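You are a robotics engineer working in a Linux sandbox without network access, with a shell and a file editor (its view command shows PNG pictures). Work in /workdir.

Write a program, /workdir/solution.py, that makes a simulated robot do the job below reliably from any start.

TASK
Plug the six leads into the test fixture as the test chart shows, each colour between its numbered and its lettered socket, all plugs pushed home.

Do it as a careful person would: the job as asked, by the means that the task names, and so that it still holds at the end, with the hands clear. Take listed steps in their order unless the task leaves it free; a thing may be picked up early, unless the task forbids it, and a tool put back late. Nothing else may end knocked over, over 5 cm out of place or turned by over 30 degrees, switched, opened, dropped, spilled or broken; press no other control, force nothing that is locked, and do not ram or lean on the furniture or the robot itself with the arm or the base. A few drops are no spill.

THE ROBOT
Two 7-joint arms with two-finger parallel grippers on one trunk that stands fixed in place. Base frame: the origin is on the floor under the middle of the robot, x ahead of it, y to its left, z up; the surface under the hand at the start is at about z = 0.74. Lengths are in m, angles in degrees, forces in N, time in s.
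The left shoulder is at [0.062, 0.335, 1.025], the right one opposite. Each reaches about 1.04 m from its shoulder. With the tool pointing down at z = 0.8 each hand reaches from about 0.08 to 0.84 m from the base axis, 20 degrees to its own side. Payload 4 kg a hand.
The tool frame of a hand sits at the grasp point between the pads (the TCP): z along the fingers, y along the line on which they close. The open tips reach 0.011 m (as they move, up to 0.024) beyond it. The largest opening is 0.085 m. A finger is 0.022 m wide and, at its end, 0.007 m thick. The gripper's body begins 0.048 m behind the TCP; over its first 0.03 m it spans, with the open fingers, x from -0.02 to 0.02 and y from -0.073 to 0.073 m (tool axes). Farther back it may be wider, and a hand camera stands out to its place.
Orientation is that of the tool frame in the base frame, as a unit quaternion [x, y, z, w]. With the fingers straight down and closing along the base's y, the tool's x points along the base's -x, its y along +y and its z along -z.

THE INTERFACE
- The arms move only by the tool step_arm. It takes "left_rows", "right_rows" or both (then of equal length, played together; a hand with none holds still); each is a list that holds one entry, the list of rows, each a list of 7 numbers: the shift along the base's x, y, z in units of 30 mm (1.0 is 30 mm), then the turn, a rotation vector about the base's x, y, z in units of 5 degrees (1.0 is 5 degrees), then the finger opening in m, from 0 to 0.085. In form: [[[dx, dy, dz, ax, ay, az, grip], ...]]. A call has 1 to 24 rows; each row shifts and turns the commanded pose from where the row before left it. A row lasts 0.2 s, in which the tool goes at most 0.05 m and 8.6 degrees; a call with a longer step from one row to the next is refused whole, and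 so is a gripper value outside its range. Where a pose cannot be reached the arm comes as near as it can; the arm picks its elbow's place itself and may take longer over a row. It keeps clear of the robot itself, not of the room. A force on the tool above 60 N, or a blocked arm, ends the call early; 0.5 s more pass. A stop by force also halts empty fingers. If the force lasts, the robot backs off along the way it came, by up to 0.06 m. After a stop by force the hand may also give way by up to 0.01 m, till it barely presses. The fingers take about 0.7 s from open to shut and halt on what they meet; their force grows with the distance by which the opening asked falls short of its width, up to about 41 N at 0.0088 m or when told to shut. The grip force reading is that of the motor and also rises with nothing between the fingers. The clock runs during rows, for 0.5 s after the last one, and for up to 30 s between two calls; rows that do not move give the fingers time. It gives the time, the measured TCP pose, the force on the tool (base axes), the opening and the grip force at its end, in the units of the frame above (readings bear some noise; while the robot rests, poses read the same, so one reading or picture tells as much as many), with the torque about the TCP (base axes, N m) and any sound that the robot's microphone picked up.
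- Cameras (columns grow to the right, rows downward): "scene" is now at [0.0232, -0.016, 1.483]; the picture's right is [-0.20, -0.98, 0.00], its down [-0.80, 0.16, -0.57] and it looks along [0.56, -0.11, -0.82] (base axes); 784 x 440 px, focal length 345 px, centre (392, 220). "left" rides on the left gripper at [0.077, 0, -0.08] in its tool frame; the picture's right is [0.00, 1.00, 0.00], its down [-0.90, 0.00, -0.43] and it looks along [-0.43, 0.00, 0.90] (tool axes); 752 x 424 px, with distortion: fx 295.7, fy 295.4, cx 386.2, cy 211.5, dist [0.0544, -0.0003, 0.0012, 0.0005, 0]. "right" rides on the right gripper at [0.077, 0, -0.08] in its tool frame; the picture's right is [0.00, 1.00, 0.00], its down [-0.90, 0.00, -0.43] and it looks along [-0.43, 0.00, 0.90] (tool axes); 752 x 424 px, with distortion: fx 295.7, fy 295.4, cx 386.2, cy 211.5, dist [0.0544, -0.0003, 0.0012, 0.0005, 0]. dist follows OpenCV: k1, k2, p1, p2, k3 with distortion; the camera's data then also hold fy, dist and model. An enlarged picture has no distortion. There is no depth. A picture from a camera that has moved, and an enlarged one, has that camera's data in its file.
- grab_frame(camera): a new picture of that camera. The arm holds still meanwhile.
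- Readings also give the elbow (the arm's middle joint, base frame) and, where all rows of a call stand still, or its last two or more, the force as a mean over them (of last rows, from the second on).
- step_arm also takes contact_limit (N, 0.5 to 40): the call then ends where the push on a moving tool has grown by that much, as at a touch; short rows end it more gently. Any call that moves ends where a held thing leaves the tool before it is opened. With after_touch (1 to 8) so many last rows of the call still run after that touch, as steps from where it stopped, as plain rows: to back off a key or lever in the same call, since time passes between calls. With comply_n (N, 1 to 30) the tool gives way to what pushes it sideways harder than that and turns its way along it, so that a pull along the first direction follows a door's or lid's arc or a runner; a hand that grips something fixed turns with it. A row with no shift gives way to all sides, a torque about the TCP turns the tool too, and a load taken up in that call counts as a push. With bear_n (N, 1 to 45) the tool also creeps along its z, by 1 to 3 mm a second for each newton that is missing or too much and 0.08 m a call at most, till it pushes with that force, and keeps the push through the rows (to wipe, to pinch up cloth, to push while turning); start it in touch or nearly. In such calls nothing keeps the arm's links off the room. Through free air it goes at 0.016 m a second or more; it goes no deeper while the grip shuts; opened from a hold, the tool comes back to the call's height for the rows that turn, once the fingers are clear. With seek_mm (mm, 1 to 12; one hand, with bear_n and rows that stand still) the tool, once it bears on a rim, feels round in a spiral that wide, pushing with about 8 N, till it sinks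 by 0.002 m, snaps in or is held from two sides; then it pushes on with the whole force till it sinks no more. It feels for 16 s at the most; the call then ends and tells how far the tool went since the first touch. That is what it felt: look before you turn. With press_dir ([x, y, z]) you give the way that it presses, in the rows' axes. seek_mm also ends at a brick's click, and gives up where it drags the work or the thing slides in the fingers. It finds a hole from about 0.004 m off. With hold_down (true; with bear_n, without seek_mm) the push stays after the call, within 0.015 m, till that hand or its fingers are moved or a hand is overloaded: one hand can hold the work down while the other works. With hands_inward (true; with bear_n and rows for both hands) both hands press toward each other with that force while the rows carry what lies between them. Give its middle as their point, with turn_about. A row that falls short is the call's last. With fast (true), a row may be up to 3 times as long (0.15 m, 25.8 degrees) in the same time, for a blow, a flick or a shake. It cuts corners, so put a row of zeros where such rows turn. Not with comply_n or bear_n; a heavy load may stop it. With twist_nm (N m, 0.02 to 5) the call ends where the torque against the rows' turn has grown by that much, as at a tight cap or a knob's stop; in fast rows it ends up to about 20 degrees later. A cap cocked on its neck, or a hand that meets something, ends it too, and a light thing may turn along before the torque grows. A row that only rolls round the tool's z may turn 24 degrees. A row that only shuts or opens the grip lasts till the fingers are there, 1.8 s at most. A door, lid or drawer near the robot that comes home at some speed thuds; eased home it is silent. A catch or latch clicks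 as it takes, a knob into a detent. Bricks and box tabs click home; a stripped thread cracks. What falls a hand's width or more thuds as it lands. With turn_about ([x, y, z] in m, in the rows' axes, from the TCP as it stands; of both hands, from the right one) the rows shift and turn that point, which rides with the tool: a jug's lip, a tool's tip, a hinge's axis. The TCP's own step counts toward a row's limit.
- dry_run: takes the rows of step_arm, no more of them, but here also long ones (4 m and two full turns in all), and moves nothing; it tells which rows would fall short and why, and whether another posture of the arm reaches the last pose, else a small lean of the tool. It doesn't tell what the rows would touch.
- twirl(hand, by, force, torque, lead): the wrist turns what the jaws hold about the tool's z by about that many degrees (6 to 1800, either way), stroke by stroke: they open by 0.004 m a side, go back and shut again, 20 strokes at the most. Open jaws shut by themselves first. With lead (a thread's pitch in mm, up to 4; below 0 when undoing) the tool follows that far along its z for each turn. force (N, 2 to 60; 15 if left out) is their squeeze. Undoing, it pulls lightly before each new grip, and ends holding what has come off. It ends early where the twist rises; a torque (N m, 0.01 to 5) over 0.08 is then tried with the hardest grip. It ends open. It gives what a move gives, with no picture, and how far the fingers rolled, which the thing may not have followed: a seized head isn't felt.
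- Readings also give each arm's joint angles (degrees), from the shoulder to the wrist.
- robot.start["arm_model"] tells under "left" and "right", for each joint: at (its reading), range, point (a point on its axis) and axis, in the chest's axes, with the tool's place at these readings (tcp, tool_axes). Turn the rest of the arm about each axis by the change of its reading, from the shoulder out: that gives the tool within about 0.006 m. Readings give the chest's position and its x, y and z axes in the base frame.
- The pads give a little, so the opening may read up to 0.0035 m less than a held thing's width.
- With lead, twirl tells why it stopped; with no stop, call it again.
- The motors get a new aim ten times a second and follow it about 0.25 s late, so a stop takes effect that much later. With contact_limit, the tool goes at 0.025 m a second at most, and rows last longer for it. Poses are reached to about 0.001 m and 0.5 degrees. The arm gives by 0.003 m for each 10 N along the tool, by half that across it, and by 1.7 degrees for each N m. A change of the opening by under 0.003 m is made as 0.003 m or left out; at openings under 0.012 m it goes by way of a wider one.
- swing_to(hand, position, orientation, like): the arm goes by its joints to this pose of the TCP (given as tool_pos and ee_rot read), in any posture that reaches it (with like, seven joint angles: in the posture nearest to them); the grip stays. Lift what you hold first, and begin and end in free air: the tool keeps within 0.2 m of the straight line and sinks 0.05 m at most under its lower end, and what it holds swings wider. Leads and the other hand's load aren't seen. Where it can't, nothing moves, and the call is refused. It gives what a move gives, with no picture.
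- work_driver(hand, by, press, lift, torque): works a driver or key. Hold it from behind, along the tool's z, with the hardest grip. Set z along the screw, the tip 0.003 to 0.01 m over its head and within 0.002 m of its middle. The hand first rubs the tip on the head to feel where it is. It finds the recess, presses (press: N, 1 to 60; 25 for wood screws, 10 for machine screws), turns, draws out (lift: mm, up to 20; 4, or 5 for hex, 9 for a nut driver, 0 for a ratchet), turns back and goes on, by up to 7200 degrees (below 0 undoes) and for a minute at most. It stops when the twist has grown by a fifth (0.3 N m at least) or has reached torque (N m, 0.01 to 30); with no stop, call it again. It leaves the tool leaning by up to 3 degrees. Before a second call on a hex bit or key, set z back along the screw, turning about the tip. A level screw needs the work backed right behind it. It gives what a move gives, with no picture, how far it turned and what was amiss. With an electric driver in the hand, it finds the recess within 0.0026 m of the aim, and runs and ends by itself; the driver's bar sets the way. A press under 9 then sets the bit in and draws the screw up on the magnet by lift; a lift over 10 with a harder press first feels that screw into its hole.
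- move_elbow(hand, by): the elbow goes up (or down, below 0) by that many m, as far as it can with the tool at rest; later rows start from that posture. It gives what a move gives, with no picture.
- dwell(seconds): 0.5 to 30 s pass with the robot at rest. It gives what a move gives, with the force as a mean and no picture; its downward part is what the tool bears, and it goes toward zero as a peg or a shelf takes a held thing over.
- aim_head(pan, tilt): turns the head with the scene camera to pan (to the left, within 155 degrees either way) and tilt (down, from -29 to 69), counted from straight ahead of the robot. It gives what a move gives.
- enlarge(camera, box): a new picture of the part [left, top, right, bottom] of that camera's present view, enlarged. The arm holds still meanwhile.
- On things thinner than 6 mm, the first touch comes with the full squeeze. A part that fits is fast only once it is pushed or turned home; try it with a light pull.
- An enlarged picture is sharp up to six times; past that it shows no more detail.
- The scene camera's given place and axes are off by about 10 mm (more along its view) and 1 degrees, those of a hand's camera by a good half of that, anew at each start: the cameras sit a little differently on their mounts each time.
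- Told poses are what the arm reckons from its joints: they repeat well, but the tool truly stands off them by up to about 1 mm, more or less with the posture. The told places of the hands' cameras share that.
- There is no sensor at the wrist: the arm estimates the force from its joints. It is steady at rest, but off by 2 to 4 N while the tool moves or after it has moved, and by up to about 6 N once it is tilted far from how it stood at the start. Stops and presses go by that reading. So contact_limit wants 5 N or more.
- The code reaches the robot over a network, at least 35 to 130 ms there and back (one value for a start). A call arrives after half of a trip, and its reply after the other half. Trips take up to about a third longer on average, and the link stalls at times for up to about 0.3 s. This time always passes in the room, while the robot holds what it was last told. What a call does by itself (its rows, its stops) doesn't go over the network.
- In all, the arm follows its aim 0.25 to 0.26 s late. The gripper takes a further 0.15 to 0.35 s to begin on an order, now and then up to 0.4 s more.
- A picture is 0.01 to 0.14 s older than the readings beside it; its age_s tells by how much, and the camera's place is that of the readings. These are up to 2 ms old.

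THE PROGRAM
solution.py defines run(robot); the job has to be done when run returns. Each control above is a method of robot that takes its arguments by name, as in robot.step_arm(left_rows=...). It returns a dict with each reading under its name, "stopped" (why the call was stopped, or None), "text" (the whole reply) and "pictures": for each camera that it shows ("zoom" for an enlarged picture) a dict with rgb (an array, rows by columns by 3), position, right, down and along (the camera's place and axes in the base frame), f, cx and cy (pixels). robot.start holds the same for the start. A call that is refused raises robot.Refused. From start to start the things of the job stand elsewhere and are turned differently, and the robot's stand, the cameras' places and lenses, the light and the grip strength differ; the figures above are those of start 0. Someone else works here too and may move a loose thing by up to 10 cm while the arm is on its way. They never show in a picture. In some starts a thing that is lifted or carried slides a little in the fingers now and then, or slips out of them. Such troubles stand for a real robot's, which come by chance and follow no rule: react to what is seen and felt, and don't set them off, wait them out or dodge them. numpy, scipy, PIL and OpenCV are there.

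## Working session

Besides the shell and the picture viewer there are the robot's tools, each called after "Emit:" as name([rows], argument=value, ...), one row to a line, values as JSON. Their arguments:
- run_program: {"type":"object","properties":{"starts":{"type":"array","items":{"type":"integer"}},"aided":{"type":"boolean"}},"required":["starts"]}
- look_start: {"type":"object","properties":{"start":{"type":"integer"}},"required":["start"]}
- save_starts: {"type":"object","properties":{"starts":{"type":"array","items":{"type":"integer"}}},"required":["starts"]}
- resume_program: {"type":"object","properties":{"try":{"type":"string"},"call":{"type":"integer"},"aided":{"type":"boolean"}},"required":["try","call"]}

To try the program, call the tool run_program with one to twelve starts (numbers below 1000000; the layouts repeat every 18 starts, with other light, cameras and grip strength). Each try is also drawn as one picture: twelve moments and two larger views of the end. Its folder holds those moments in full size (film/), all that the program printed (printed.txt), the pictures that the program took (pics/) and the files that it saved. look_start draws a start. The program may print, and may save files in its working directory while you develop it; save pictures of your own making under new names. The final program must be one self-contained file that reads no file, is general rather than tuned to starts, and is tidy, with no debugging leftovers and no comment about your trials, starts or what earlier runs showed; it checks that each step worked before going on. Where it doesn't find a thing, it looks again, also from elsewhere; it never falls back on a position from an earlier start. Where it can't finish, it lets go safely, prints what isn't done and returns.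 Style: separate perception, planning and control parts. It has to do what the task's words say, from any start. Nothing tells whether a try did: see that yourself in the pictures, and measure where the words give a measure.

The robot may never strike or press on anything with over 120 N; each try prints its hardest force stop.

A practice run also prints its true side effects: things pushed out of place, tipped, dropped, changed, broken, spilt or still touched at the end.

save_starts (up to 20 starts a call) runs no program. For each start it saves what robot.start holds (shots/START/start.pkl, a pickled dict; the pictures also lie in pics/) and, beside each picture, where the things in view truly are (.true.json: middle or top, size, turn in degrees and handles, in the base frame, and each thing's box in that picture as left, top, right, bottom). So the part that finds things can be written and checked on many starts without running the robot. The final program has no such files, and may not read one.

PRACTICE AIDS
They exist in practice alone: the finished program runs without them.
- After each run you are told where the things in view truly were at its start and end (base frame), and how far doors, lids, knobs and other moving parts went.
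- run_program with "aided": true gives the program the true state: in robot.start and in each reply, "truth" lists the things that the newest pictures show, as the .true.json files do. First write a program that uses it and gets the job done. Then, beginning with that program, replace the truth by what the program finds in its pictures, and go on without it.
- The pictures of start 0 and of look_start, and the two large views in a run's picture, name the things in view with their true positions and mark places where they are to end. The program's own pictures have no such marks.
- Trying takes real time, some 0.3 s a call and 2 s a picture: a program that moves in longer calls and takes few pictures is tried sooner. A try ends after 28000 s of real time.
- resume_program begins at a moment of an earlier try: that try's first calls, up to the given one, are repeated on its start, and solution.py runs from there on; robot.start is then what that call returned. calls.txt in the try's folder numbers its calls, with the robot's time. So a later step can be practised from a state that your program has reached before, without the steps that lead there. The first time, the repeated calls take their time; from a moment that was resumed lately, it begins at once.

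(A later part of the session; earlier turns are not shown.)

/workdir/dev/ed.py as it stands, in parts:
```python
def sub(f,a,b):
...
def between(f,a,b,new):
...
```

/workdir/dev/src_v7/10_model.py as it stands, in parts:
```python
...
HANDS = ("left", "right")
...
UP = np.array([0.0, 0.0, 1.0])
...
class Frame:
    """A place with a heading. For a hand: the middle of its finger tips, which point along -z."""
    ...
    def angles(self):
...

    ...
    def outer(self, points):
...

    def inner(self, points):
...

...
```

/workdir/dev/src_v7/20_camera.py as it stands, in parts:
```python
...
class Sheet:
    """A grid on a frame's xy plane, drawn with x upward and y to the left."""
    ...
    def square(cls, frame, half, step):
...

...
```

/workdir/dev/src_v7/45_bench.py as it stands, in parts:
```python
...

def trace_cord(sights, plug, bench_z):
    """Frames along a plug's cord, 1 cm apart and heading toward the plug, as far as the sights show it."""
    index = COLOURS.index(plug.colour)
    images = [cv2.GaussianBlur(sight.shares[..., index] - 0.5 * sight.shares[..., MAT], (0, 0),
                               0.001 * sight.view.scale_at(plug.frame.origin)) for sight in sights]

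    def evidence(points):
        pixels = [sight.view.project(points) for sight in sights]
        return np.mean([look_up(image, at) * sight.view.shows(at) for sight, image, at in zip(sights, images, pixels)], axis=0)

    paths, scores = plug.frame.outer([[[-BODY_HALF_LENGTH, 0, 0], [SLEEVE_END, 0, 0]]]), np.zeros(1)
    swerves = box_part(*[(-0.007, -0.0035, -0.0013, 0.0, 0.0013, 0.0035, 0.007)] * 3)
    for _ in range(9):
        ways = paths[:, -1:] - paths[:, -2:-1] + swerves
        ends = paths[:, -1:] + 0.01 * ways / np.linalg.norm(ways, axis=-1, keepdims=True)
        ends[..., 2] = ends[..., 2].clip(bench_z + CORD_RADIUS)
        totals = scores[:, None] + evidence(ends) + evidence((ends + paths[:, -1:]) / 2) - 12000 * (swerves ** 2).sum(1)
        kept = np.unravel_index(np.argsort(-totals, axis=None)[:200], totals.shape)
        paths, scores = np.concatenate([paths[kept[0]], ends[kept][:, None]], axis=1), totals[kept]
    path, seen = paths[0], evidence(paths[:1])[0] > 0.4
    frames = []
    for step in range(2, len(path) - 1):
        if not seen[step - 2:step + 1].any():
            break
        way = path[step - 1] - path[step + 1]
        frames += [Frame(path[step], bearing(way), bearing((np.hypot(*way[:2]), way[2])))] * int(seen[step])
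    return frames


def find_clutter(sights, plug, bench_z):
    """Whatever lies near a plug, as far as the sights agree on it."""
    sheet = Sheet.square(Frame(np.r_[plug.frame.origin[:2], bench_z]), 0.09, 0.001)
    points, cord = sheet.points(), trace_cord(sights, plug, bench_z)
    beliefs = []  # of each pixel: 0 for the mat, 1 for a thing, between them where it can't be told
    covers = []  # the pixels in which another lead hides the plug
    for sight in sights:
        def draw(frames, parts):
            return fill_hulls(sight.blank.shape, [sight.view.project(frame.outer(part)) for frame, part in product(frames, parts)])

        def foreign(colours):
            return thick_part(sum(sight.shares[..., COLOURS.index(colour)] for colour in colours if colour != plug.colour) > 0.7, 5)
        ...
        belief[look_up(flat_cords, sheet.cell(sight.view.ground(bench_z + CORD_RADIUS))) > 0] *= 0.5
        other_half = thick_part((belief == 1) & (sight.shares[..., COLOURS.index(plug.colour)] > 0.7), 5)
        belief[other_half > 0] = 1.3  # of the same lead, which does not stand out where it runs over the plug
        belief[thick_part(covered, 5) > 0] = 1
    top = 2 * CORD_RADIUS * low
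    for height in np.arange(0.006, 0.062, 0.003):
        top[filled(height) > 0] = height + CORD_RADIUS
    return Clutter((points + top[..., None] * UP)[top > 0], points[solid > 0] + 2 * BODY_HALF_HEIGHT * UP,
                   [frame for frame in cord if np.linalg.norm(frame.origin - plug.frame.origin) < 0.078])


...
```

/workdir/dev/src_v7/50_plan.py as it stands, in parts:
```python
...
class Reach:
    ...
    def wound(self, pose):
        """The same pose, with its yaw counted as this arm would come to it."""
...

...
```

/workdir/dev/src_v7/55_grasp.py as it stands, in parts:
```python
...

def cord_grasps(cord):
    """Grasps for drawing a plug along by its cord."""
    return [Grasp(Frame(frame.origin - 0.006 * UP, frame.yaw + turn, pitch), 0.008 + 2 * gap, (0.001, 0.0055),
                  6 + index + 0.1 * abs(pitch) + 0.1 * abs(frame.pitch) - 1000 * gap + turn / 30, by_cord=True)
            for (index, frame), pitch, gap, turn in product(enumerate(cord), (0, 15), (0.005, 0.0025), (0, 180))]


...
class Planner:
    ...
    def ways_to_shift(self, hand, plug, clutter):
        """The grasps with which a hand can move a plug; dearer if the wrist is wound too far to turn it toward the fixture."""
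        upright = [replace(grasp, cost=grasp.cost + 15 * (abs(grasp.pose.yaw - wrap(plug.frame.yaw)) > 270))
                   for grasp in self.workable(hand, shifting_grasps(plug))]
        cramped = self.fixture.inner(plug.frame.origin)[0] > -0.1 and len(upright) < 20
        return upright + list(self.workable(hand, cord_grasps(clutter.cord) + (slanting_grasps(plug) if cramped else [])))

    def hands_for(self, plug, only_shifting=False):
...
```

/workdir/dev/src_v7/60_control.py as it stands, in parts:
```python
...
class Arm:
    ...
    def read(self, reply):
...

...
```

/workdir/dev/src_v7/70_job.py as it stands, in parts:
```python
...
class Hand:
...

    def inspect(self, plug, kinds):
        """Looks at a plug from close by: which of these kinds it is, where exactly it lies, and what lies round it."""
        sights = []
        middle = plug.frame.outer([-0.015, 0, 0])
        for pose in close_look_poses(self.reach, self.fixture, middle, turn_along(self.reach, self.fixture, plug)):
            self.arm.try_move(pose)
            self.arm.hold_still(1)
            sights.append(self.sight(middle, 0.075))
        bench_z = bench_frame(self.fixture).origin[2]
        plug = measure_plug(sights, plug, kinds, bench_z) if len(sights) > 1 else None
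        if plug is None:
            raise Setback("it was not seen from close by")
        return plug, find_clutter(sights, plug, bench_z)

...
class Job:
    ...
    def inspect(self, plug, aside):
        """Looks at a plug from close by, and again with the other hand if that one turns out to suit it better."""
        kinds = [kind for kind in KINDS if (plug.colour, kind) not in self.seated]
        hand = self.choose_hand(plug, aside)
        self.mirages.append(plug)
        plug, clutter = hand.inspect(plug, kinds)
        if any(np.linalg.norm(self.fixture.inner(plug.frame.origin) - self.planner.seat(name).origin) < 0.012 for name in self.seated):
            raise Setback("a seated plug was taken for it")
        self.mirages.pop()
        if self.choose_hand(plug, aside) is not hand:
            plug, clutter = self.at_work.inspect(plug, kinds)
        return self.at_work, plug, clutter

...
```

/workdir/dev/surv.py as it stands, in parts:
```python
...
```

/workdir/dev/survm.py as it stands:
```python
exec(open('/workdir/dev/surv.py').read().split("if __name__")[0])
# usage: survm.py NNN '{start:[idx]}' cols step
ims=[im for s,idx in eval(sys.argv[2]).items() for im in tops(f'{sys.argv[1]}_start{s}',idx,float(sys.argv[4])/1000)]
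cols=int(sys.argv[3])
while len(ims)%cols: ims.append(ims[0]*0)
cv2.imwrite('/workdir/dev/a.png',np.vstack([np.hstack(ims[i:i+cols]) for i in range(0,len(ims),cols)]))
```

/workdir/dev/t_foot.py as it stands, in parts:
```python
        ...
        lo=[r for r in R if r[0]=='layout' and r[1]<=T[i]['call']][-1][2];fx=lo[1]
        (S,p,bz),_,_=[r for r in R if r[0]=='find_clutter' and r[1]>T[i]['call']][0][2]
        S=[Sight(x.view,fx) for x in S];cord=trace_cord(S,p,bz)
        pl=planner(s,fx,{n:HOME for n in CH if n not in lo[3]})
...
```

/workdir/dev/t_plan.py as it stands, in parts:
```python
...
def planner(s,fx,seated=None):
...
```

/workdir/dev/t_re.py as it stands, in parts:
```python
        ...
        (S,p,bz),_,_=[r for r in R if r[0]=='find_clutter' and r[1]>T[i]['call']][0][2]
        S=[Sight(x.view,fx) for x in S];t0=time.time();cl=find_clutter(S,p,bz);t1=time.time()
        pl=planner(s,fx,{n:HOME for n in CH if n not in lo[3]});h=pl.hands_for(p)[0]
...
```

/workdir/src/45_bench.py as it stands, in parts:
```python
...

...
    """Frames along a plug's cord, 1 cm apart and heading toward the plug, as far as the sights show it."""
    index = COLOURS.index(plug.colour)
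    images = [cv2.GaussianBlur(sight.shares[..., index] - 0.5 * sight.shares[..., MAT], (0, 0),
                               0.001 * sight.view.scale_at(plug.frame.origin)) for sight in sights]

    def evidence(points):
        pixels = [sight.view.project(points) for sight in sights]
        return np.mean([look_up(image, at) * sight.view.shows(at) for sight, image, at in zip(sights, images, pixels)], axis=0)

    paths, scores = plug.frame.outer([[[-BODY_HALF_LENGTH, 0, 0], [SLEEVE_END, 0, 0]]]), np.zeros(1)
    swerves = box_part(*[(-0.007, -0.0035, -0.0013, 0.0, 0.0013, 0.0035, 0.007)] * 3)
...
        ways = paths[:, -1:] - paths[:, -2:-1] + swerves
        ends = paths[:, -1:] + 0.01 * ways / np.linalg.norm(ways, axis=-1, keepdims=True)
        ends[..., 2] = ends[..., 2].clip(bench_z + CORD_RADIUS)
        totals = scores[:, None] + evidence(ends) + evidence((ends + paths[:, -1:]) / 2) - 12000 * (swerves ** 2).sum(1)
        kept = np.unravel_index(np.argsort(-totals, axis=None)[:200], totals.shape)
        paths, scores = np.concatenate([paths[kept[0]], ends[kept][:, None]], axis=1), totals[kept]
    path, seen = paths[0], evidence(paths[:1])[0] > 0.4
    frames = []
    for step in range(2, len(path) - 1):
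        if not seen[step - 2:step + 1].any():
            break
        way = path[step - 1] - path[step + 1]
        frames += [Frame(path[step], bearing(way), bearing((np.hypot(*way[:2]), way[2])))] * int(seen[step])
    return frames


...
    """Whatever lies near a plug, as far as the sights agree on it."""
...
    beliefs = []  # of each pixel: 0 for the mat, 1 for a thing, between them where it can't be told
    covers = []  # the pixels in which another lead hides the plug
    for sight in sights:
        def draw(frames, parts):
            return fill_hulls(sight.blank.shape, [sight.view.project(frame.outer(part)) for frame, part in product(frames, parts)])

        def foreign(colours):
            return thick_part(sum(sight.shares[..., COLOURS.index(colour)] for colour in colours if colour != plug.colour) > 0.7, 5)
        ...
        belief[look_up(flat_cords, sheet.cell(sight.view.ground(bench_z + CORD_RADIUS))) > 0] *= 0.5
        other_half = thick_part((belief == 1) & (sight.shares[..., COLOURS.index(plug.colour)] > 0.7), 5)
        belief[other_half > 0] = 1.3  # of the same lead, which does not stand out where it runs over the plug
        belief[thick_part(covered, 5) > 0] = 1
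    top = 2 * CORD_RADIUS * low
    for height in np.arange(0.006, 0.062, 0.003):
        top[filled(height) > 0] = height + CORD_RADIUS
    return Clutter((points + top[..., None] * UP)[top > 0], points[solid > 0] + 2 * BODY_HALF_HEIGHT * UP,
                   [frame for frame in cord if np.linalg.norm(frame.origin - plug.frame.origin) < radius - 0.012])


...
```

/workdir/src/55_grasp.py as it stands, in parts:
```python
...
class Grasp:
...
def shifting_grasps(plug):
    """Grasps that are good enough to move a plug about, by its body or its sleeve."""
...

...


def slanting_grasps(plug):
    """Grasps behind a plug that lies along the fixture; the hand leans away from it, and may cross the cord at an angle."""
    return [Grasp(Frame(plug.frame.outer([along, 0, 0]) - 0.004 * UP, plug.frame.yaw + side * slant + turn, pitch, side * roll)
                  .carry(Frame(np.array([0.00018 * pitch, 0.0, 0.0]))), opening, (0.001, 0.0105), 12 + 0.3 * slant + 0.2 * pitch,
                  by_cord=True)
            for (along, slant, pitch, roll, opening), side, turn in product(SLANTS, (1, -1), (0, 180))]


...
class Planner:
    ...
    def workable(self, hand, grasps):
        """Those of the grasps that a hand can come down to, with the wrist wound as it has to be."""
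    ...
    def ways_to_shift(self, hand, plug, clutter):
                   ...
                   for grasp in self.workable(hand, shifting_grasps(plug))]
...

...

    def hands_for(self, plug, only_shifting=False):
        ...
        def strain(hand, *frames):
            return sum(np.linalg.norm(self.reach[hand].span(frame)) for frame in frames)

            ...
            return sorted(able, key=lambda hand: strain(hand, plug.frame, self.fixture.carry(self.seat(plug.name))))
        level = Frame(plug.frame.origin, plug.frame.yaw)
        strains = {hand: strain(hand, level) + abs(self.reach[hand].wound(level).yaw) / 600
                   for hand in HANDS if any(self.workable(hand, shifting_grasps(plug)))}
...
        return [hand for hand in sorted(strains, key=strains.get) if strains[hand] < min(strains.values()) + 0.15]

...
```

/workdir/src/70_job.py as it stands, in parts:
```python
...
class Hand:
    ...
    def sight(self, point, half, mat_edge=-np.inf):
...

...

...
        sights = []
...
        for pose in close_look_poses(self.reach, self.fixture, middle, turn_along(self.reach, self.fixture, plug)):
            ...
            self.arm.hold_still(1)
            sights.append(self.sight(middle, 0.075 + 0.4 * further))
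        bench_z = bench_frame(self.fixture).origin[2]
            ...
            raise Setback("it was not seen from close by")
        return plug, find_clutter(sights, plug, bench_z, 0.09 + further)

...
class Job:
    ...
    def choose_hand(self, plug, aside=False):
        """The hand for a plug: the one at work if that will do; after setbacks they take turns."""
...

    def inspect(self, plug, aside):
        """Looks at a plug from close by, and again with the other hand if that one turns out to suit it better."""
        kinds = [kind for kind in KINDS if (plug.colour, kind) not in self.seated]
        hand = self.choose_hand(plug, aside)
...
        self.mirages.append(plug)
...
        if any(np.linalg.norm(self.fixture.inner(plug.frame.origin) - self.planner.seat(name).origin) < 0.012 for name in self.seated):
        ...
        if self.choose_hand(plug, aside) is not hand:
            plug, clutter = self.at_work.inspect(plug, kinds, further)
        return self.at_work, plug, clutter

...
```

```bash
cd /workdir && python3 - <<'E'
exec(open('/workdir/dev/ed.py').read())
sub('45_bench','''def trace_cord(sights, plug, bench_z):''','''def trace_cord(sights, plug, bench_z, length):''')
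sub('45_bench','''    for _ in range(9):
        ways''','''    for _ in range(round(length / 0.01)):
        ways''')
sub('45_bench','''def find_clutter(sights, plug, bench_z):
    """Whatever lies near a plug, as far as the sights agree on it."""
    sheet = Sheet.square(Frame(np.r_[plug.frame.origin[:2], bench_z]), 0.09, 0.001)
    points, cord = sheet.points(), trace_cord(sights, plug, bench_z)''','''def find_clutter(sights, plug, bench_z, radius):
    """Whatever lies near a plug, as far as the sights agree on it."""
    sheet = Sheet.square(Frame(np.r_[plug.frame.origin[:2], bench_z]), radius, 0.001)
    points, cord = sheet.points(), trace_cord(sights, plug, bench_z, radius)''')
sub('45_bench','''plug.frame.origin) < 0.078])''','''plug.frame.origin) < radius - 0.012])''')
sub('70_job','''    def inspect(self, plug, kinds):
        """Looks at a plug from close by: which of these kinds it is, where exactly it lies, and what lies round it."""
        sights = []
        middle = plug.frame.outer([-0.015, 0, 0])''','''    def inspect(self, plug, kinds, further):
        """Looks at a plug, and that much `further` along its cord: which kind it is, where it lies, and what lies round it."""
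        sights = []
        middle = plug.frame.outer([-0.015 - 0.6 * further, 0, 0])''')
sub('70_job','''self.sight(middle, 0.075))''','''self.sight(middle, 0.075 + 0.4 * further))''')
sub('70_job','''find_clutter(sights, plug, bench_z)''','''find_clutter(sights, plug, bench_z, 0.09 + further)''')
sub('70_job','''        hand = self.choose_hand(plug, aside)
        self.mirages.append(plug)
        plug, clutter = hand.inspect(plug, kinds)''','''        hand = self.choose_hand(plug, aside)
        further = 0.07 * (self.setbacks[plug.name] > 0 and self.planner.cramped(hand.name, plug))
        self.mirages.append(plug)
        plug, clutter = hand.inspect(plug, kinds, further)''')
sub('70_job','''self.at_work.inspect(plug, kinds)''','''self.at_work.inspect(plug, kinds, further)''')
between('55_grasp','def cord_grasps(cord):','def slanting_grasps','''def cord_grasps(cord, slants):
    """Grasps for drawing a plug along by its cord; the fingers cross the cord at these angles."""
    return [Grasp(Frame(frame.origin - 0.006 * UP, frame.yaw + slant + turn, pitch), 0.008 + 2 * gap + 0.0004 * abs(slant),
                  (0.001, 0.0055), 6 + index + 0.1 * (pitch + abs(frame.pitch) + 2 * abs(slant)) - 1000 * gap + turn / 30, by_cord=True)
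            for (index, frame), slant, pitch, gap, turn in product(enumerate(cord), slants, (0, 15), (0.005, 0.0025), (0, 180))]


''')
sub('55_grasp','''        cramped = self.fixture.inner(plug.frame.origin)[0] > -0.1 and len(upright) < 20
        return upright + list(self.workable(hand, cord_grasps(clutter.cord) + (slanting_grasps(plug) if cramped else [])))
''','''        if self.cramped(hand, plug):
            return upright + list(self.workable(hand, cord_grasps(clutter.cord, (0, 20, -20, 40, -40)) + slanting_grasps(plug)))
        return upright + list(self.workable(hand, cord_grasps(clutter.cord, (0,))))

    def cramped(self, hand, plug):
        """Whether the fixture leaves a hand few ways to take a plug."""
        return self.fixture.inner(plug.frame.origin)[0] > -0.1 and len(list(self.workable(hand, shifting_grasps(plug)))) < 20
''')
sub('55_grasp','''        level = Frame(plug.frame.origin, plug.frame.yaw)
        strains = {hand: strain(hand, level) + abs(self.reach[hand].wound(level).yaw) / 600
                   - any(self.workable(hand, shifting_grasps(plug))) for hand in HANDS}
''','''        level = Frame(plug.frame.origin, plug.frame.yaw)
        strains = {hand: strain(hand, level) + abs(self.reach[hand].wound(level).yaw) / 600
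                   for hand in HANDS if any(self.workable(hand, shifting_grasps(plug)))}
        if not strains:
            return sorted(HANDS, key=lambda hand: strain(hand, Frame(level.outer([-0.08, 0, 0]))))
''')
E
cat dev/ed.py; sed -n '/^def cord_grasps/,/^def snag/p' src/55_grasp.py; sed -n '/def hands_for/,/def freest/p' src/55_grasp.py; grep -ln "find_clutter(\|trace_cord(" dev/*.py
```

```text
def sub(f,a,b):
    f='/workdir/'+(f if '/' in f else f'src/{f}.py');s=open(f).read(); assert s.count(a)==1,(f,a,s.count(a)); open(f,'w').write(s.replace(a,b))
def between(f,a,b,new):
    f='/workdir/'+(f if '/' in f else f'src/{f}.py');s=open(f).read(); assert s.count(a)==1,(f,a,s.count(a)); i=s.index(a); j=s.index(b,i+1) if b else len(s); open(f,'w').write(s[:i]+new+s[j:])
def cord_grasps(cord, slants):
    """Grasps for drawing a plug along by its cord; the fingers cross the cord at these angles."""
    return [Grasp(Frame(frame.origin - 0.006 * UP, frame.yaw + slant + turn, pitch), 0.008 + 2 * gap + 0.0004 * abs(slant),
                  (0.001, 0.0055), 6 + index + 0.1 * (pitch + abs(frame.pitch) + 2 * abs(slant)) - 1000 * gap + turn / 30, by_cord=True)
            for (index, frame), slant, pitch, gap, turn in product(enumerate(cord), slants, (0, 15), (0.005, 0.0025), (0, 180))]


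def slanting_grasps(plug):
    """Grasps behind a plug that lies along the fixture; the hand leans away from it, and may cross the cord at an angle."""
    return [Grasp(Frame(plug.frame.outer([along, 0, 0]) - 0.004 * UP, plug.frame.yaw + side * slant + turn, pitch, side * roll)
                  .carry(Frame(np.array([0.00018 * pitch, 0.0, 0.0]))), opening, (0.001, 0.0105), 12 + 0.3 * slant + 0.2 * pitch,
                  by_cord=True)
            for (along, slant, pitch, roll, opening), side, turn in product(SLANTS, (1, -1), (0, 180))]


def snag_area(pose, opening, tops):
    def hands_for(self, plug, only_shifting=False):
        """The hands that can do something with a plug: those that can plug it in, else those best placed to shift it."""
        def strain(hand, *frames):
            return sum(np.linalg.norm(self.reach[hand].span(frame)) for frame in frames)

        able = [hand for hand in HANDS if not only_shifting and any(self.ways_in(hand, plug))]
        if able:
            return sorted(able, key=lambda hand: strain(hand, plug.frame, self.fixture.carry(self.seat(plug.name))))
        level = Frame(plug.frame.origin, plug.frame.yaw)
        strains = {hand: strain(hand, level) + abs(self.reach[hand].wound(level).yaw) / 600
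                   for hand in HANDS if any(self.workable(hand, shifting_grasps(plug)))}
        if not strains:
            return sorted(HANDS, key=lambda hand: strain(hand, Frame(level.outer([-0.08, 0, 0]))))
        return [hand for hand in sorted(strains, key=strains.get) if strains[hand] < min(strains.values()) + 0.15]

    def freest(self, hand, grasps, clutter, tried):
dev/t_cl2.py
dev/t_clut.py
dev/t_foot.py
dev/t_re.py
```

```bash
cd /workdir && python3 - <<'E'
exec(open('/workdir/dev/ed.py').read())
sub('55_grasp','''        if not strains:
            return sorted(HANDS, key=lambda hand: strain(hand, Frame(level.outer([-0.08, 0, 0]))))
''','''        strains = strains or {hand: 0.6 * strain(hand, Frame(level.outer([-0.08, 0, 0]))) for hand in HANDS}
''')
import re
for f in ('t_cl2','t_re'):
    s=open(f'dev/{f}.py').read().replace('find_clutter(S,p,bz)','find_clutter(S,p,bz,*(rad or [0.09]))').replace('(S,p,bz),_,_=','(S,p,bz,*rad),_,_=');open(f'dev/{f}.py','w').write(s)
s=open('dev/t_foot.py').read().replace('trace_cord(S,p,bz)','trace_cord(S,p,bz,*(rad or [0.09]))').replace('(S,p,bz),_,_=','(S,p,bz,*rad),_,_=');open('dev/t_foot.py','w').write(s)
E
grep -n "bz" dev/gv.py dev/t_cl2.py | cut -c1-200; cd dev; python3 t_re.py 025 '{62:[6,17]}'; grep -n swing_to ../runs/025_start62/calls.txt | cut -c1-40 | tr '\n' ' '; cat x_resume.py
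```

```text
dev/gv.py:11:        (sights,plug,bz),_,cl=fc[0][2];so=getattr(cl,'solids',np.zeros((0,3)));cl=getattr(cl,'tops',cl)
dev/gv.py:22:            col=cv2.applyColorMap(np.uint8([[min((p[2]-bz)/0.04,1)*255]]),cv2.COLORMAP_JET)[0,0].tolist();cv2.circle(im,tuple(np.int32(c)),2,col,-1)
dev/t_cl2.py:8:        (S,p,bz),_,old=[r for r in R if r[0]=='find_clutter' and r[1]>T[i]['call']][0][2]
dev/t_cl2.py:9:        S=[Sight(x.view,fx) for x in S];new=find_clutter(S,p,bz,*(rad or [0.09]))
dev/t_cl2.py:15:                cv2.circle(im,tuple(np.int32(c)),1,cv2.applyColorMap(np.uint8([[min((q[2]-bz)/0.05,1)*255]]),cv2.COLORMAP_JET)[0,0].tolist(),-1)
62 6 yT !tti False None (-73.7 4.0 -3.2 | -46.1 15.0 0.0) 8 [-25. -25.  14.] cord z [6, 6, 6, 5, 3] 0.4 0.2s
1:1 2.6 s swing_to 2:2 10.3 s swing_to 30:30 42.7 s swing_to 50:50 66.9 s swing_to 93:93 149.4 s swing_to 128:128 215.3 s swing_to 161:161 288.6 s swing_to 201:201 365.6 s swing_to 235:235 438.9 s swing_to 278:278 512.3 s swing_to 293:293 547.0 s swing_to 308:308 582.7 s swing_to 338:338 655.0 s swing_to 375:375 729.2 s swing_to 390:390 767.0 s swing_to 428:428 840.0 s swing_to 466:466 915.8 s swing_to 496:496 978.1 s swing_to 511:511 1010.4 s swing_to 553:553 1084.5 s swing_to 590:590 1161.2 s swing_to 605:605 1191.5 s swing_to 620:620 1222.4 s swing_to 635:635 1251.9 s swing_to 650:650 1281.3 s swing_to 665:665 1311.5 s swing_to 680:680 1343.0 s swing_to 695:695 1371.1 s swing_to 710:710 1399.8 s swing_to 725:725 1430.9 s swing_to 740:740 1460.4 s swing_to 755:755 1490.4 s swing_to 770:770 1521.3 s swing_to 785:785 1552.0 s swing_to 800:800 1583.6 s swing_to 815:815 1613.2 s swing_to 830:830 1643.7 s swing_to # usage: x_resume.py RUN CALL  -> solution.py that resumes the job at that call (a call just after a park)
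exec(open('/workdir/dev/load.py').read())
import base64
run,call=sys.argv[1],int(sys.argv[2])
start=pickle.load(open(f'/workdir/shots/{int(run.split("start")[1])%18}/start.pkl','rb'))
cal=[r[2][2] for r in recs(run,'calibrate')]
cams={}
for n,c,o,_ in recs(run,'measure_plug,layout'):
    v=(o[0][0][0] if n=='measure_plug' else o[0][0]).view
    f=os.path.basename(v.picture['file'])
    if n=='layout':
        cams['scene']=v.balance
        if c<=call+6: lay=o
    else:
        k=min(('left',1),('right',2),key=lambda h:np.linalg.norm(View(v.picture,cal[h[1]][0]).centre-v.centre))[0];cams[k]=v.balance
chart=next(recs(run,'read_chart'))[2][2]
D=dict(arm_model=start['arm_model'],cal=[(m,f.origin,f.yaw) for m,f,e in cal],bal=cams,chart=chart,edge=lay[2],wanted=lay[3])
code=''.join(open(f).read() for f in sorted(glob.glob('/workdir/src/*.py')))+f'''
import base64 as _b64, pickle as _pk
_D=_pk.loads(_b64.b64decode({base64.b64encode(pickle.dumps(D))!r}))
def run(robot):
    pics={{n:robot.grab_frame(camera=n)["pictures"][n] for n in ("scene","left","right")}}
    robot.start=dict(robot.dwell(seconds=0.5),arm_model=_D["arm_model"],pictures=pics)
    job=Job(robot)
    for i,n in ((1,"left"),(2,"right")):
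        h=job.hands[n];m,o,y=_D["cal"][i];h.camera.mount=m;h.fixture=Frame(o,y);h.camera.balance=_D["bal"][n]
    m,o,y=_D["cal"][3];job.head.mount=m;job.fixture=Frame(o,y);job.head.balance=_D["bal"]["scene"];job.mat_edge=_D["edge"]
    job.seated.update({{n:HOME for n in _D["chart"] if n not in _D["wanted"]}})
    job.planner=Planner({{n:h.reach for n,h in job.hands.items()}},job.fixture,_D["chart"],job.seated)
    job.check_sockets=lambda:None
    globals()["MOST_TURNS"]={sys.argv[3] if len(sys.argv)>3 else 3}
    {sys.argv[4] if len(sys.argv)>4 else "job.work()"}
'''+open('/workdir/dev/hook.py').read()+open('/workdir/dev/hook2.py').read()+(open(sys.argv[5]).read() if len(sys.argv)>5 else '')
open('/workdir/solution.py','w').write(code)Traceback (most recent call last):
  File "/workdir/dev/t_re.py", line 14, in <module>
    w=pl.way_out(h,p,g,cl,not direct)
  File "<string>", line 1301, in way_out
AttributeError: 'NoneType' object has no attribute 'pose'
```

View /workdir/dev/b.png

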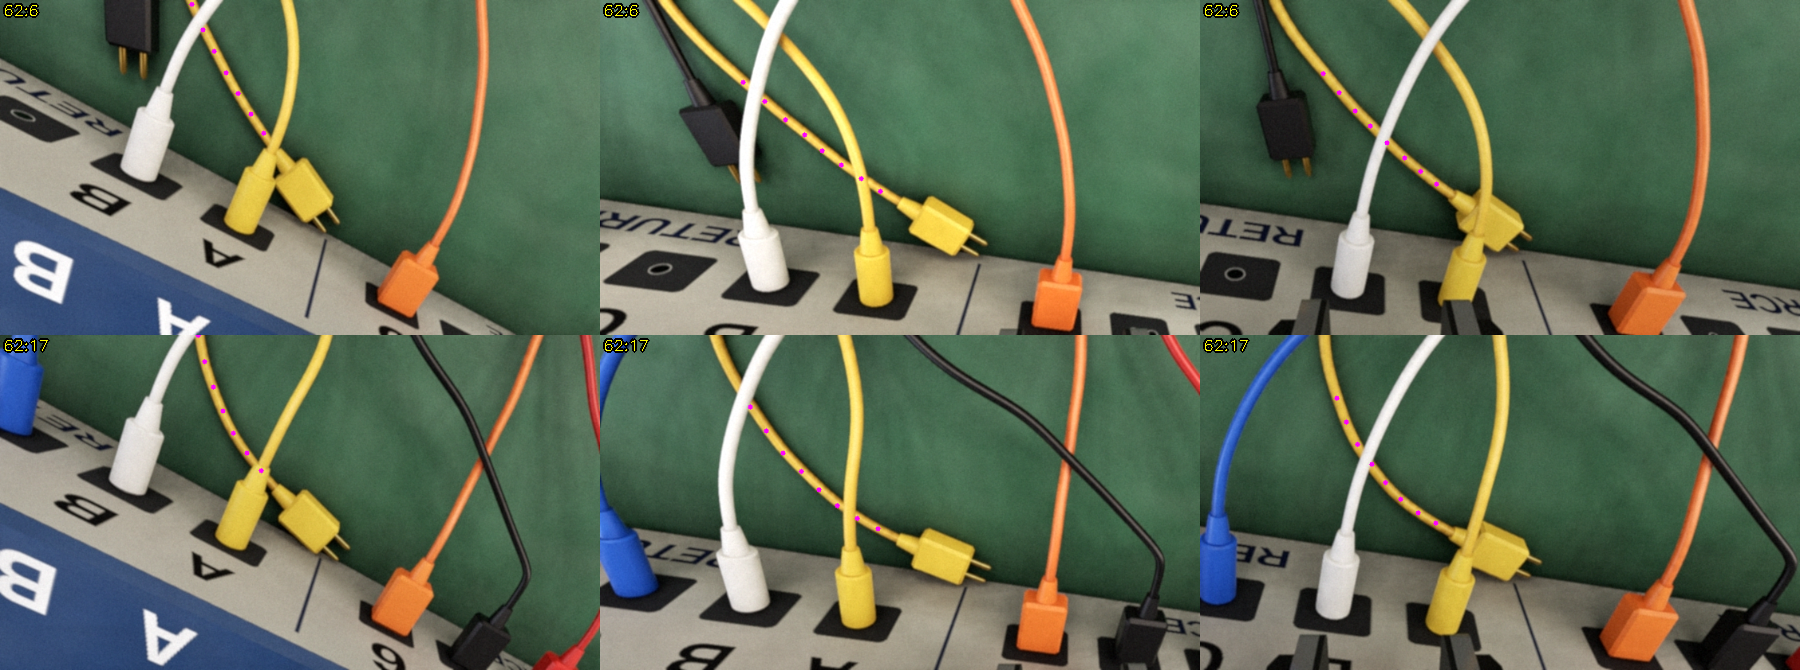

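```bash
cd /workdir && sed -i 's/(sights,plug,bz),_,cl=fc/(sights,plug,bz,*_r),_,cl=fc/' dev/gv.py && sed -i 's/(S,p,bz),_,old=/(S,p,bz,*rad),_,old=/' dev/t_cl2.py && python3 dev/x_resume.py 025_start62 590 8 "job.work()"
```

```text
(no output)
```

Emit:
resume_program(try="025_start62", call=590, aided=false)

```text
start 62: the program ran to its end; ended at 1588 s after 213 calls; force stops 0; side effects: none; picture: runs/026_start62/film.png
truly, at the start (base frame, m): red test lead middle [0.416, 0.25, 0.743]; red two-pin plug middle [0.571, 0.246, 0.746], turned -102.0 degrees; red barrel plug middle [0.557, 0.188, 0.746], turned -102.0 degrees; white test lead middle [0.388, 0.133, 0.743]; white two-pin plug middle [0.543, 0.13, 0.746], turned -102.0 degrees; white barrel plug middle [0.53, 0.072, 0.746], turned -102.0 degrees; orange test lead middle [0.392, -0.093, 0.745]; orange two-pin plug middle [0.525, -0.004, 0.746], turned -67.0 degrees; orange barrel plug middle [0.535, -0.055, 0.746], turned -69.0 degrees; yellow test lead middle [0.377, -0.109, 0.743]; yellow two-pin plug middle [0.535, -0.13, 0.746], turned -105.0 degrees; yellow barrel plug middle [0.507, -0.184, 0.746], turned -102.0 degrees; black test lead middle [0.431, -0.28, 0.743]; black two-pin plug middle [0.578, -0.229, 0.746], turned -82.0 degrees; black barrel plug middle [0.586, -0.289, 0.746], turned -82.0 degrees; blue test lead middle [0.399, -0.45, 0.743]
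truly, at the end (base frame, m): red test lead middle [0.494, -0.149, 0.765]; red two-pin plug middle [0.614, 0.02, 0.79], turned -90.0 degrees; red barrel plug middle [0.613, -0.33, 0.79], turned -92.0 degrees; white test lead middle [0.492, -0.046, 0.766]; white two-pin plug middle [0.614, 0.065, 0.79], turned -90.0 degrees; white barrel plug middle [0.613, -0.195, 0.79], turned -91.0 degrees; orange test lead middle [0.506, -0.115, 0.771]; orange two-pin plug middle [0.614, -0.07, 0.79], turned -90.0 degrees; orange barrel plug middle [0.611, -0.284, 0.79], turned -93.0 degrees; yellow test lead middle [0.517, -0.05, 0.767]; yellow two-pin plug middle [0.614, 0.154, 0.79], turned -89.0 degrees; yellow barrel plug middle [0.613, -0.15, 0.79], turned -89.0 degrees; black test lead middle [0.513, -0.172, 0.768]; black two-pin plug middle [0.614, -0.025, 0.79], turned -90.0 degrees; black barrel plug middle [0.613, -0.375, 0.79], turned -91.0 degrees; blue test lead middle [0.496, -0.06, 0.77]
yellow two-pin plug: there is no way to take it
yellow two-pin plug: something holds the left hand back
```

```bash
cd /workdir; grep -v "fit_plug\|ORDER" runs/026_start62/log.txt | cut -c1-210; ls runs/026_start62; cat src/60_control.py
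```

```text
[6 1163s] __init__ yelt(-13,-13,75,q0.8)
[6 1163s] ===== plain yellow two-pin (611.6 -123.8 746.6 | 75.0 0.0 0.0) q0.82
[15 1175s] measure_plug yellow two-pin (612.4 -123.9 746.6 | 73.8 0.0 -0.0) q0.85 (3.6s)
[15 1175s] inspect right
[15 1175s] PRINT yellow two-pin plug: there is no way to take it
[20 1188s] __init__ yelt(-13,-13,75,q0.8)
[20 1188s] ===== plain yellow two-pin (611.6 -123.8 746.6 | 75.0 0.0 0.0) q0.82
[29 1203s] measure_plug yellow two-pin (611.5 -124.6 746.7 | 73.8 -0.0 -0.0) q0.78 (3.1s)
[29 1203s] inspect left
[29 1203s] way_out [-42.  17.   5.] stay=True
[34 1214s] grasp (-114.1 73.8 -3.2 | -84.4 15.0 -0.0) open 18 yaw -11 snag 0 entry [-24.   0.  14.]
[36 1217s] took (81.0 0.0 -19.5 | 0.0 -1.4 0.0) 2.6
[37 1219s]    step_arm stopped in row 2 (left hand): the force on the tool changed by as much as was asked; the commanded pose now lies on the row's line, as far along as the tool got
[38 1221s]    step_arm stopped in row 4 (left hand): the force on the tool changed by as much as was asked; the commanded pose now lies on the row's line, as far along as the tool got
[38 1221s] give_slack SLACK
[39 1223s]    step_arm stopped in row 2 (left hand): the force on the tool changed by as much as was asked; the commanded pose now lies on the row's line, as far along as the tool got
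[40 1225s]    step_arm stopped in row 5 (left hand): the force on the tool changed by as much as was asked; the commanded pose now lies on the row's line, as far along as the tool got
[40 1225s] give_slack SLACK
[42 1229s] resting_pose (320.4 -160.6 764.2 | 79.9 1.4 -0.0)
[43 1231s]    step_arm stopped in row 2 (left hand): the force on the tool changed by as much as was asked; the commanded pose now lies on the row's line, as far along as the tool got
[44 1232s]    step_arm stopped in row 3 (left hand): the force on the tool changed by as much as was asked; the commanded pose now lies on the row's line, as far along as the tool got
[44 1232s] give_slack SLACK
[45 1234s]    step_arm stopped in row 2 (left hand): the force on the tool changed by as much as was asked; the commanded pose now lies on the row's line, as far along as the tool got
[46 1235s]    step_arm stopped in row 3 (left hand): the force on the tool changed by as much as was asked; the commanded pose now lies on the row's line, as far along as the tool got
[46 1235s] give_slack SLACK
[49 1241s] PRINT yellow two-pin plug: something holds the left hand back
[55 1256s] __init__ yelt(-15,43,75,q0.6)
[55 1256s] ===== plain yellow two-pin (609.7 -67.8 746.6 | 75.0 0.0 0.0) q0.62
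[64 1267s] measure_plug yellow two-pin (611.7 -68.2 746.6 | 69.9 -0.0 -0.0) q0.68 (2.3s)
[64 1267s] inspect right
[64 1267s] way_out [-39. -39.   5.] stay=True
[69 1278s] grasp (-82.5 12.6 -3.1 | -58.8 15.0 0.0) open 34 yaw 11 snag 6 entry [ 0. 36. 14.]
[71 1281s] took (51.9 0.0 -10.5 | 0.0 -7.6 0.0) 2.3
[79 1299s] __init__ yelt(-21,-25,45,q0.9)
[79 1299s] ===== plain yellow two-pin (603.6 -135.8 746.6 | 45.0 0.0 0.0) q0.86
[88 1312s] measure_plug yellow two-pin (604.8 -135.5 746.6 | 46.6 -0.0 0.0) q0.90 (2.2s)
[88 1312s] inspect right
[88 1312s] way_out [-39.  39.   5.] stay=True
[93 1327s] grasp (-73.5 3.3 -3.1 | -12.1 15.0 0.0) open 18 yaw 35 snag 16 entry [ 0. 36. 14.]
[95 1330s] took (70.9 0.0 -14.8 | 0.0 -14.4 0.0) 2.3
[103 1350s] __init__ yelt(-43,3,52,q0.9)
[103 1350s] ===== plain yellow two-pin (581.6 -107.7 746.6 | 52.5 0.0 0.0) q0.89
[112 1364s] measure_plug yellow two-pin (582.8 -107.8 746.7 | 51.1 0.0 0.0) q0.93 (1.7s)
[112 1364s] inspect left
[112 1364s] way_out [-32. -13.   5.] stay=True
[116 1372s] grasp (-54.1 -0.1 -3.2 | -4.1 15.0 -0.0) open 18 yaw 47 snag 0 entry [0. 0. 0.]
[118 1376s] took (53.6 0.0 -10.4 | 0.0 -14.8 0.0) 2.6
[126 1394s] __init__ yelt(-69,-4,68,q0.9)
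[126 1394s] ===== plain yellow two-pin (555.6 -114.7 746.6 | 67.5 0.0 0.0) q0.89
[135 1406s] measure_plug yellow two-pin (557.0 -114.7 746.6 | 64.2 -0.0 0.0) q0.97 (1.6s)
[135 1406s] inspect right
[135 1406s] way_out [-18. -18.   5.] stay=True
[139 1418s] grasp (-33.7 0.3 -3.1 | -21.8 15.0 0.0) open 26 yaw 42 snag 0 entry [0. 0. 0.]
[141 1422s] took (30.9 0.0 -5.7 | 0.0 -13.8 0.0) 2.6
[149 1441s] __init__ yelt(-64,-23,52,q0.9)
[149 1441s] ===== plain yellow two-pin (560.6 -133.7 746.6 | 52.5 0.0 0.0) q0.87
[158 1456s] measure_plug yellow two-pin (559.0 -133.3 746.7 | 56.6 -0.0 0.0) q0.94 (2.2s)
[158 1456s] inspect left
[158 1456s] way_out [-5.  2.  5.] stay=False
[162 1465s] grasp (-28.0 -0.0 -3.1 | 0.0 15.0 -0.0) open 19 yaw 57 snag 0 entry [0. 0. 0.]
[165 1469s] took (28.5 0.0 -4.1 | 0.0 -15.0 0.0) 2.6
[168 1474s] resting_pose (329.6 -108.6 743.5 | 79.9 15.0 0.0)
[177 1503s] __init__ yelt(-294,17,142,q0.9)
[177 1503s] ===== plain yellow two-pin (330.6 -93.4 746.6 | 142.5 0.0 0.0) q0.92
[186 1517s] measure_plug yellow two-pin (327.4 -93.5 753.1 | 134.8 -29.9 -0.0) q0.97 (3.2s)
[186 1517s] inspect left
[186 1517s] way_out [ 11. -11.   5.] stay=False
[190 1529s] grasp (-5.0 -0.0 -3.2 | 0.0 12.0 -0.0) open 29 yaw 135 snag 0 entry [0. 0. 0.]
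[193 1532s] took (5.5 -0.0 3.0 | 0.0 -12.0 0.0) 19.5
[202 1567s]    step_arm the left tool went since the first touch: [0.0057, -0.0013, 0.002] | stopped in row 6 (left hand): it sank and bears again, or is held from two sides
[205 1570s]    step_arm heard: snap
[210 1575s] plug_in -18.7,-0.5,-0.7/1N -10.7,-1.0,0.3/20N -11.8,-0.7,0.3/2N -12.6,-0.6,0.4/0N -4.9,-1.3,2.0/10N -4.8,-1.3,1.9/3N -4.8,-1.2,2.2/15N -0.7,-0.9,1.6/16N*snap -0.6,-0.9,1.3/4N -0.6,-0.9,1.3/4N -0.6,-
[213 1588s] real 850
calls.txt
film
film.png
log.txt
pics
printed.txt
rec.pkl
solution.py

# ======================================================================================
# Control
# ======================================================================================

TOOL_AXES = np.diag([-1.0, 1.0, -1.0])  # the robot's tool frame within a hand's Frame
ROW_SHIFT, ROW_TURN, MOST_ROWS = 0.03, 5.0, 24
TOUCH = 10.0  # N; clearly more than the force reading wanders
STIFFNESS, MOST_STRAIN = 2000.0, 0.024  # N/m with which an arm gives under its own push, and how far it may give


def tool_pose(pose):
    """The TCP's place and rotation for a pose of the finger tips."""
    return pose.outer(FINGER_TIP * UP), Rotation.from_matrix(pose.axes @ TOOL_AXES)


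def path_rows(start, poses, opening, step, turn):
    """Rows for step_arm that lead through these poses, at most `step` m and `turn` degrees each.

    How the hand leans is blended apart from its yaw, so that the wrist does not swing out as it turns.
    """
    def state(pose):
        return np.r_[pose.origin, pose.yaw, Rotation.from_matrix(pose.axes @ axes(-pose.yaw)).as_rotvec(degrees=True)]

    path = [state(start)]
    for pose in poses:
        change = state(pose) - path[-1]
        count = max(1, np.linalg.norm(change[:3]) / step, (abs(change[3]) + np.linalg.norm(change[4:])) / turn)
        path += list(np.linspace(path[-1], state(pose), int(np.ceil(count)) + 1)[1:])
    tools = [tool_pose(Frame.of(at[:3], Rotation.from_rotvec(at[4:], degrees=True).as_matrix() @ axes(at[3]))) for at in path]
    return [np.r_[(p1 - p0) / ROW_SHIFT, (r1 * r0.inv()).as_rotvec(degrees=True) / ROW_TURN, opening].tolist()
            for (p0, r0), (p1, r1) in zip(tools, tools[1:])]


class Arm:
    """One arm. `aim` is the pose that it was told to take, `pose` the one that it reads."""

    def __init__(self, robot, hand):
        self.robot, self.hand = robot, hand
        self.aim, self.snapped = Frame(np.zeros(3)), False
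        self.read(robot.start)
        self.aim, self.idle_force = self.pose, self.force
        self.grip = min(self.opening, WIDE_OPEN)

    def read(self, reply):
        matrix = Rotation.from_quat(reply[f"{self.hand}_ee_rot"]).as_matrix() @ TOOL_AXES
        self.pose = Frame.of(reply[f"{self.hand}_tool_pos"] - FINGER_TIP * matrix[:, 2], matrix, self.aim.yaw)
        self.force = np.array(reply.get(f"{self.hand}_mean force", reply[f"{self.hand}_ft_force"]))
        self.opening = reply[f"{self.hand}_opening"]
        self.joints = np.array(reply[f"{self.hand}_joint angles"])
        self.snapped |= "snap" in str(reply.get("heard"))

    def play(self, rows, **options):
        """Runs rows; False if they were cut short, which leaves the aim where the arm stands."""
        for first in range(0, len(rows), MOST_ROWS):
            reply = self.robot.step_arm(**{f"{self.hand}_rows": [rows[first:first + MOST_ROWS]]}, **options)
            self.read(reply)
            if reply["stopped"] or "out of reach" in reply["text"]:
                self.aim = self.pose
                return False
        return True

    def try_move(self, *poses, step=0.04, turn=8.0, **options):
        rows = path_rows(self.aim, poses, self.grip, step, turn)
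        self.aim = poses[-1]
        return self.play(rows, **options)

    def gets_to(self, *poses, **pace):
        """Moves, and tells whether the hand has really arrived."""
        if self.try_move(*poses, **pace) and self.distance_to(poses[-1]) > 0.003:
            self.aim = self.pose
            self.try_move(poses[-1], step=0.01)
        return self.distance_to(poses[-1]) < 0.006

    def move(self, *poses, **pace):
        if not self.gets_to(*poses, **pace):
            raise Setback(f"the {self.hand} hand did not get where it was sent")

    def lower_to(self, pose):
        """Comes down to a pose, the last stretch slowly and no further than to a touch."""
        if self.aim.origin[2] > pose.origin[2] + 0.03:
            self.try_move(pose, step=0.012)
        else:
            self.aim = self.pose
            above = pose.shifted(min(self.pose.origin[2] - pose.origin[2], 0.015) * UP)
            self.try_move(above, pose, step=0.005, contact_limit=TOUCH)
        if self.distance_to(pose) > 0.0045:
            raise Setback("the fingers came down on something")

    def push(self, ahead, furthest, force):
        """Pushes step by step until a snap is heard, the force is reached, or the hand is at `furthest` or off its line."""
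        longest = 0.007
        while not self.snapped and (self.aim.origin - self.pose.origin) @ ahead < MOST_STRAIN:
            missing, way = force - (self.idle_force - self.force) @ ahead, furthest.origin - self.pose.origin
            if missing < 1.0 or way @ ahead <= 0 or (np.linalg.norm(np.cross(way, ahead)) > 0.004 and missing < force - 15):
                break
            if not self.try_move(self.aim.shifted(np.clip(missing / STIFFNESS, 0.0015, longest) * ahead), step=0.003):
                break
            longest = 0.004

    def ease_off(self, ahead):
        for _ in range(2):
            self.try_move(self.aim.shifted((self.pose.origin - self.aim.origin) @ ahead * ahead), step=0.008)

    def distance_to(self, pose):
        """How far off a pose the hand is, counting a degree as 1 mm."""
        return max(np.linalg.norm(self.pose.origin - pose.origin), np.abs(self.pose.angles - pose.angles).max() / 1000)

    def can_follow(self, *poses):
        rows = path_rows(self.aim, poses, self.grip, 0.25, 45.0)
        if len(rows) > MOST_ROWS:
            return False
        return "fall short" not in self.robot.dry_run(**{f"{self.hand}_rows": [rows]})["text"]

    def hold_still(self, rows=2, **options):
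        return self.play([[0.0] * 6 + [self.grip]] * rows, **options)

        self.grip = float(opening)
        self.hold_still()

    def swing(self, pose, posture):
        """Goes to a pose by the joints, ending in the posture nearest to the one given."""
        place, rotation = tool_pose(pose)
        reply = self.robot.swing_to(hand=self.hand, position=place.tolist(),
                                    orientation=rotation.as_quat().tolist(), like=list(posture))
        self.aim = pose
        self.read(reply)
        self.aim = self.pose


class Camera:
    """Takes pictures with one camera and applies what is known about its mount and colour cast."""

    def __init__(self, robot, name, arm=None):
        self.robot, self.name, self.arm = robot, name, arm
        self.mount, self.balance = np.zeros(6), np.ones(3)
        self.whole = robot.start["pictures"][name]
        self.pose_at_whole = arm and arm.pose

    def look(self):
        self.whole = self.robot.grab_frame(camera=self.name)["pictures"][self.name]
        self.pose_at_whole = self.arm and self.arm.pose
        return View(self.whole, self.mount, self.balance)

    def look_at(self, points):
        """An enlarged view that holds these points."""
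        if self.arm:
            points = self.pose_at_whole.outer(self.arm.pose.inner(points))
        whole = View(self.whole, self.mount)
        pixels = whole.project(points)
        low = np.clip(pixels.min(0), 0, whole.size - 40)
        high = np.clip(pixels.max(0), low + 40, whole.size)
        reply = self.robot.enlarge(camera=self.name, box=[int(v) for v in (*low, *high)])
        return View(reply["pictures"]["zoom"], self.mount, self.balance)

    def turn_to(self, point):
        """Turns the head toward a point and looks."""
        sight = point - self.whole["position"]
        tilt = np.degrees(np.arctan2(-sight[2], np.hypot(*sight[:2])))
        self.robot.aim_head(pan=float(bearing(sight)), tilt=float(np.clip(tilt, 0, 68)))
        return self.look()
```

```bash
cd /workdir && python3 dev/survm.py 026 '{62:[1,2,3,4,5,6]}' 3 1.5 2>&1 | tail -3
```

```text
(no output)
```

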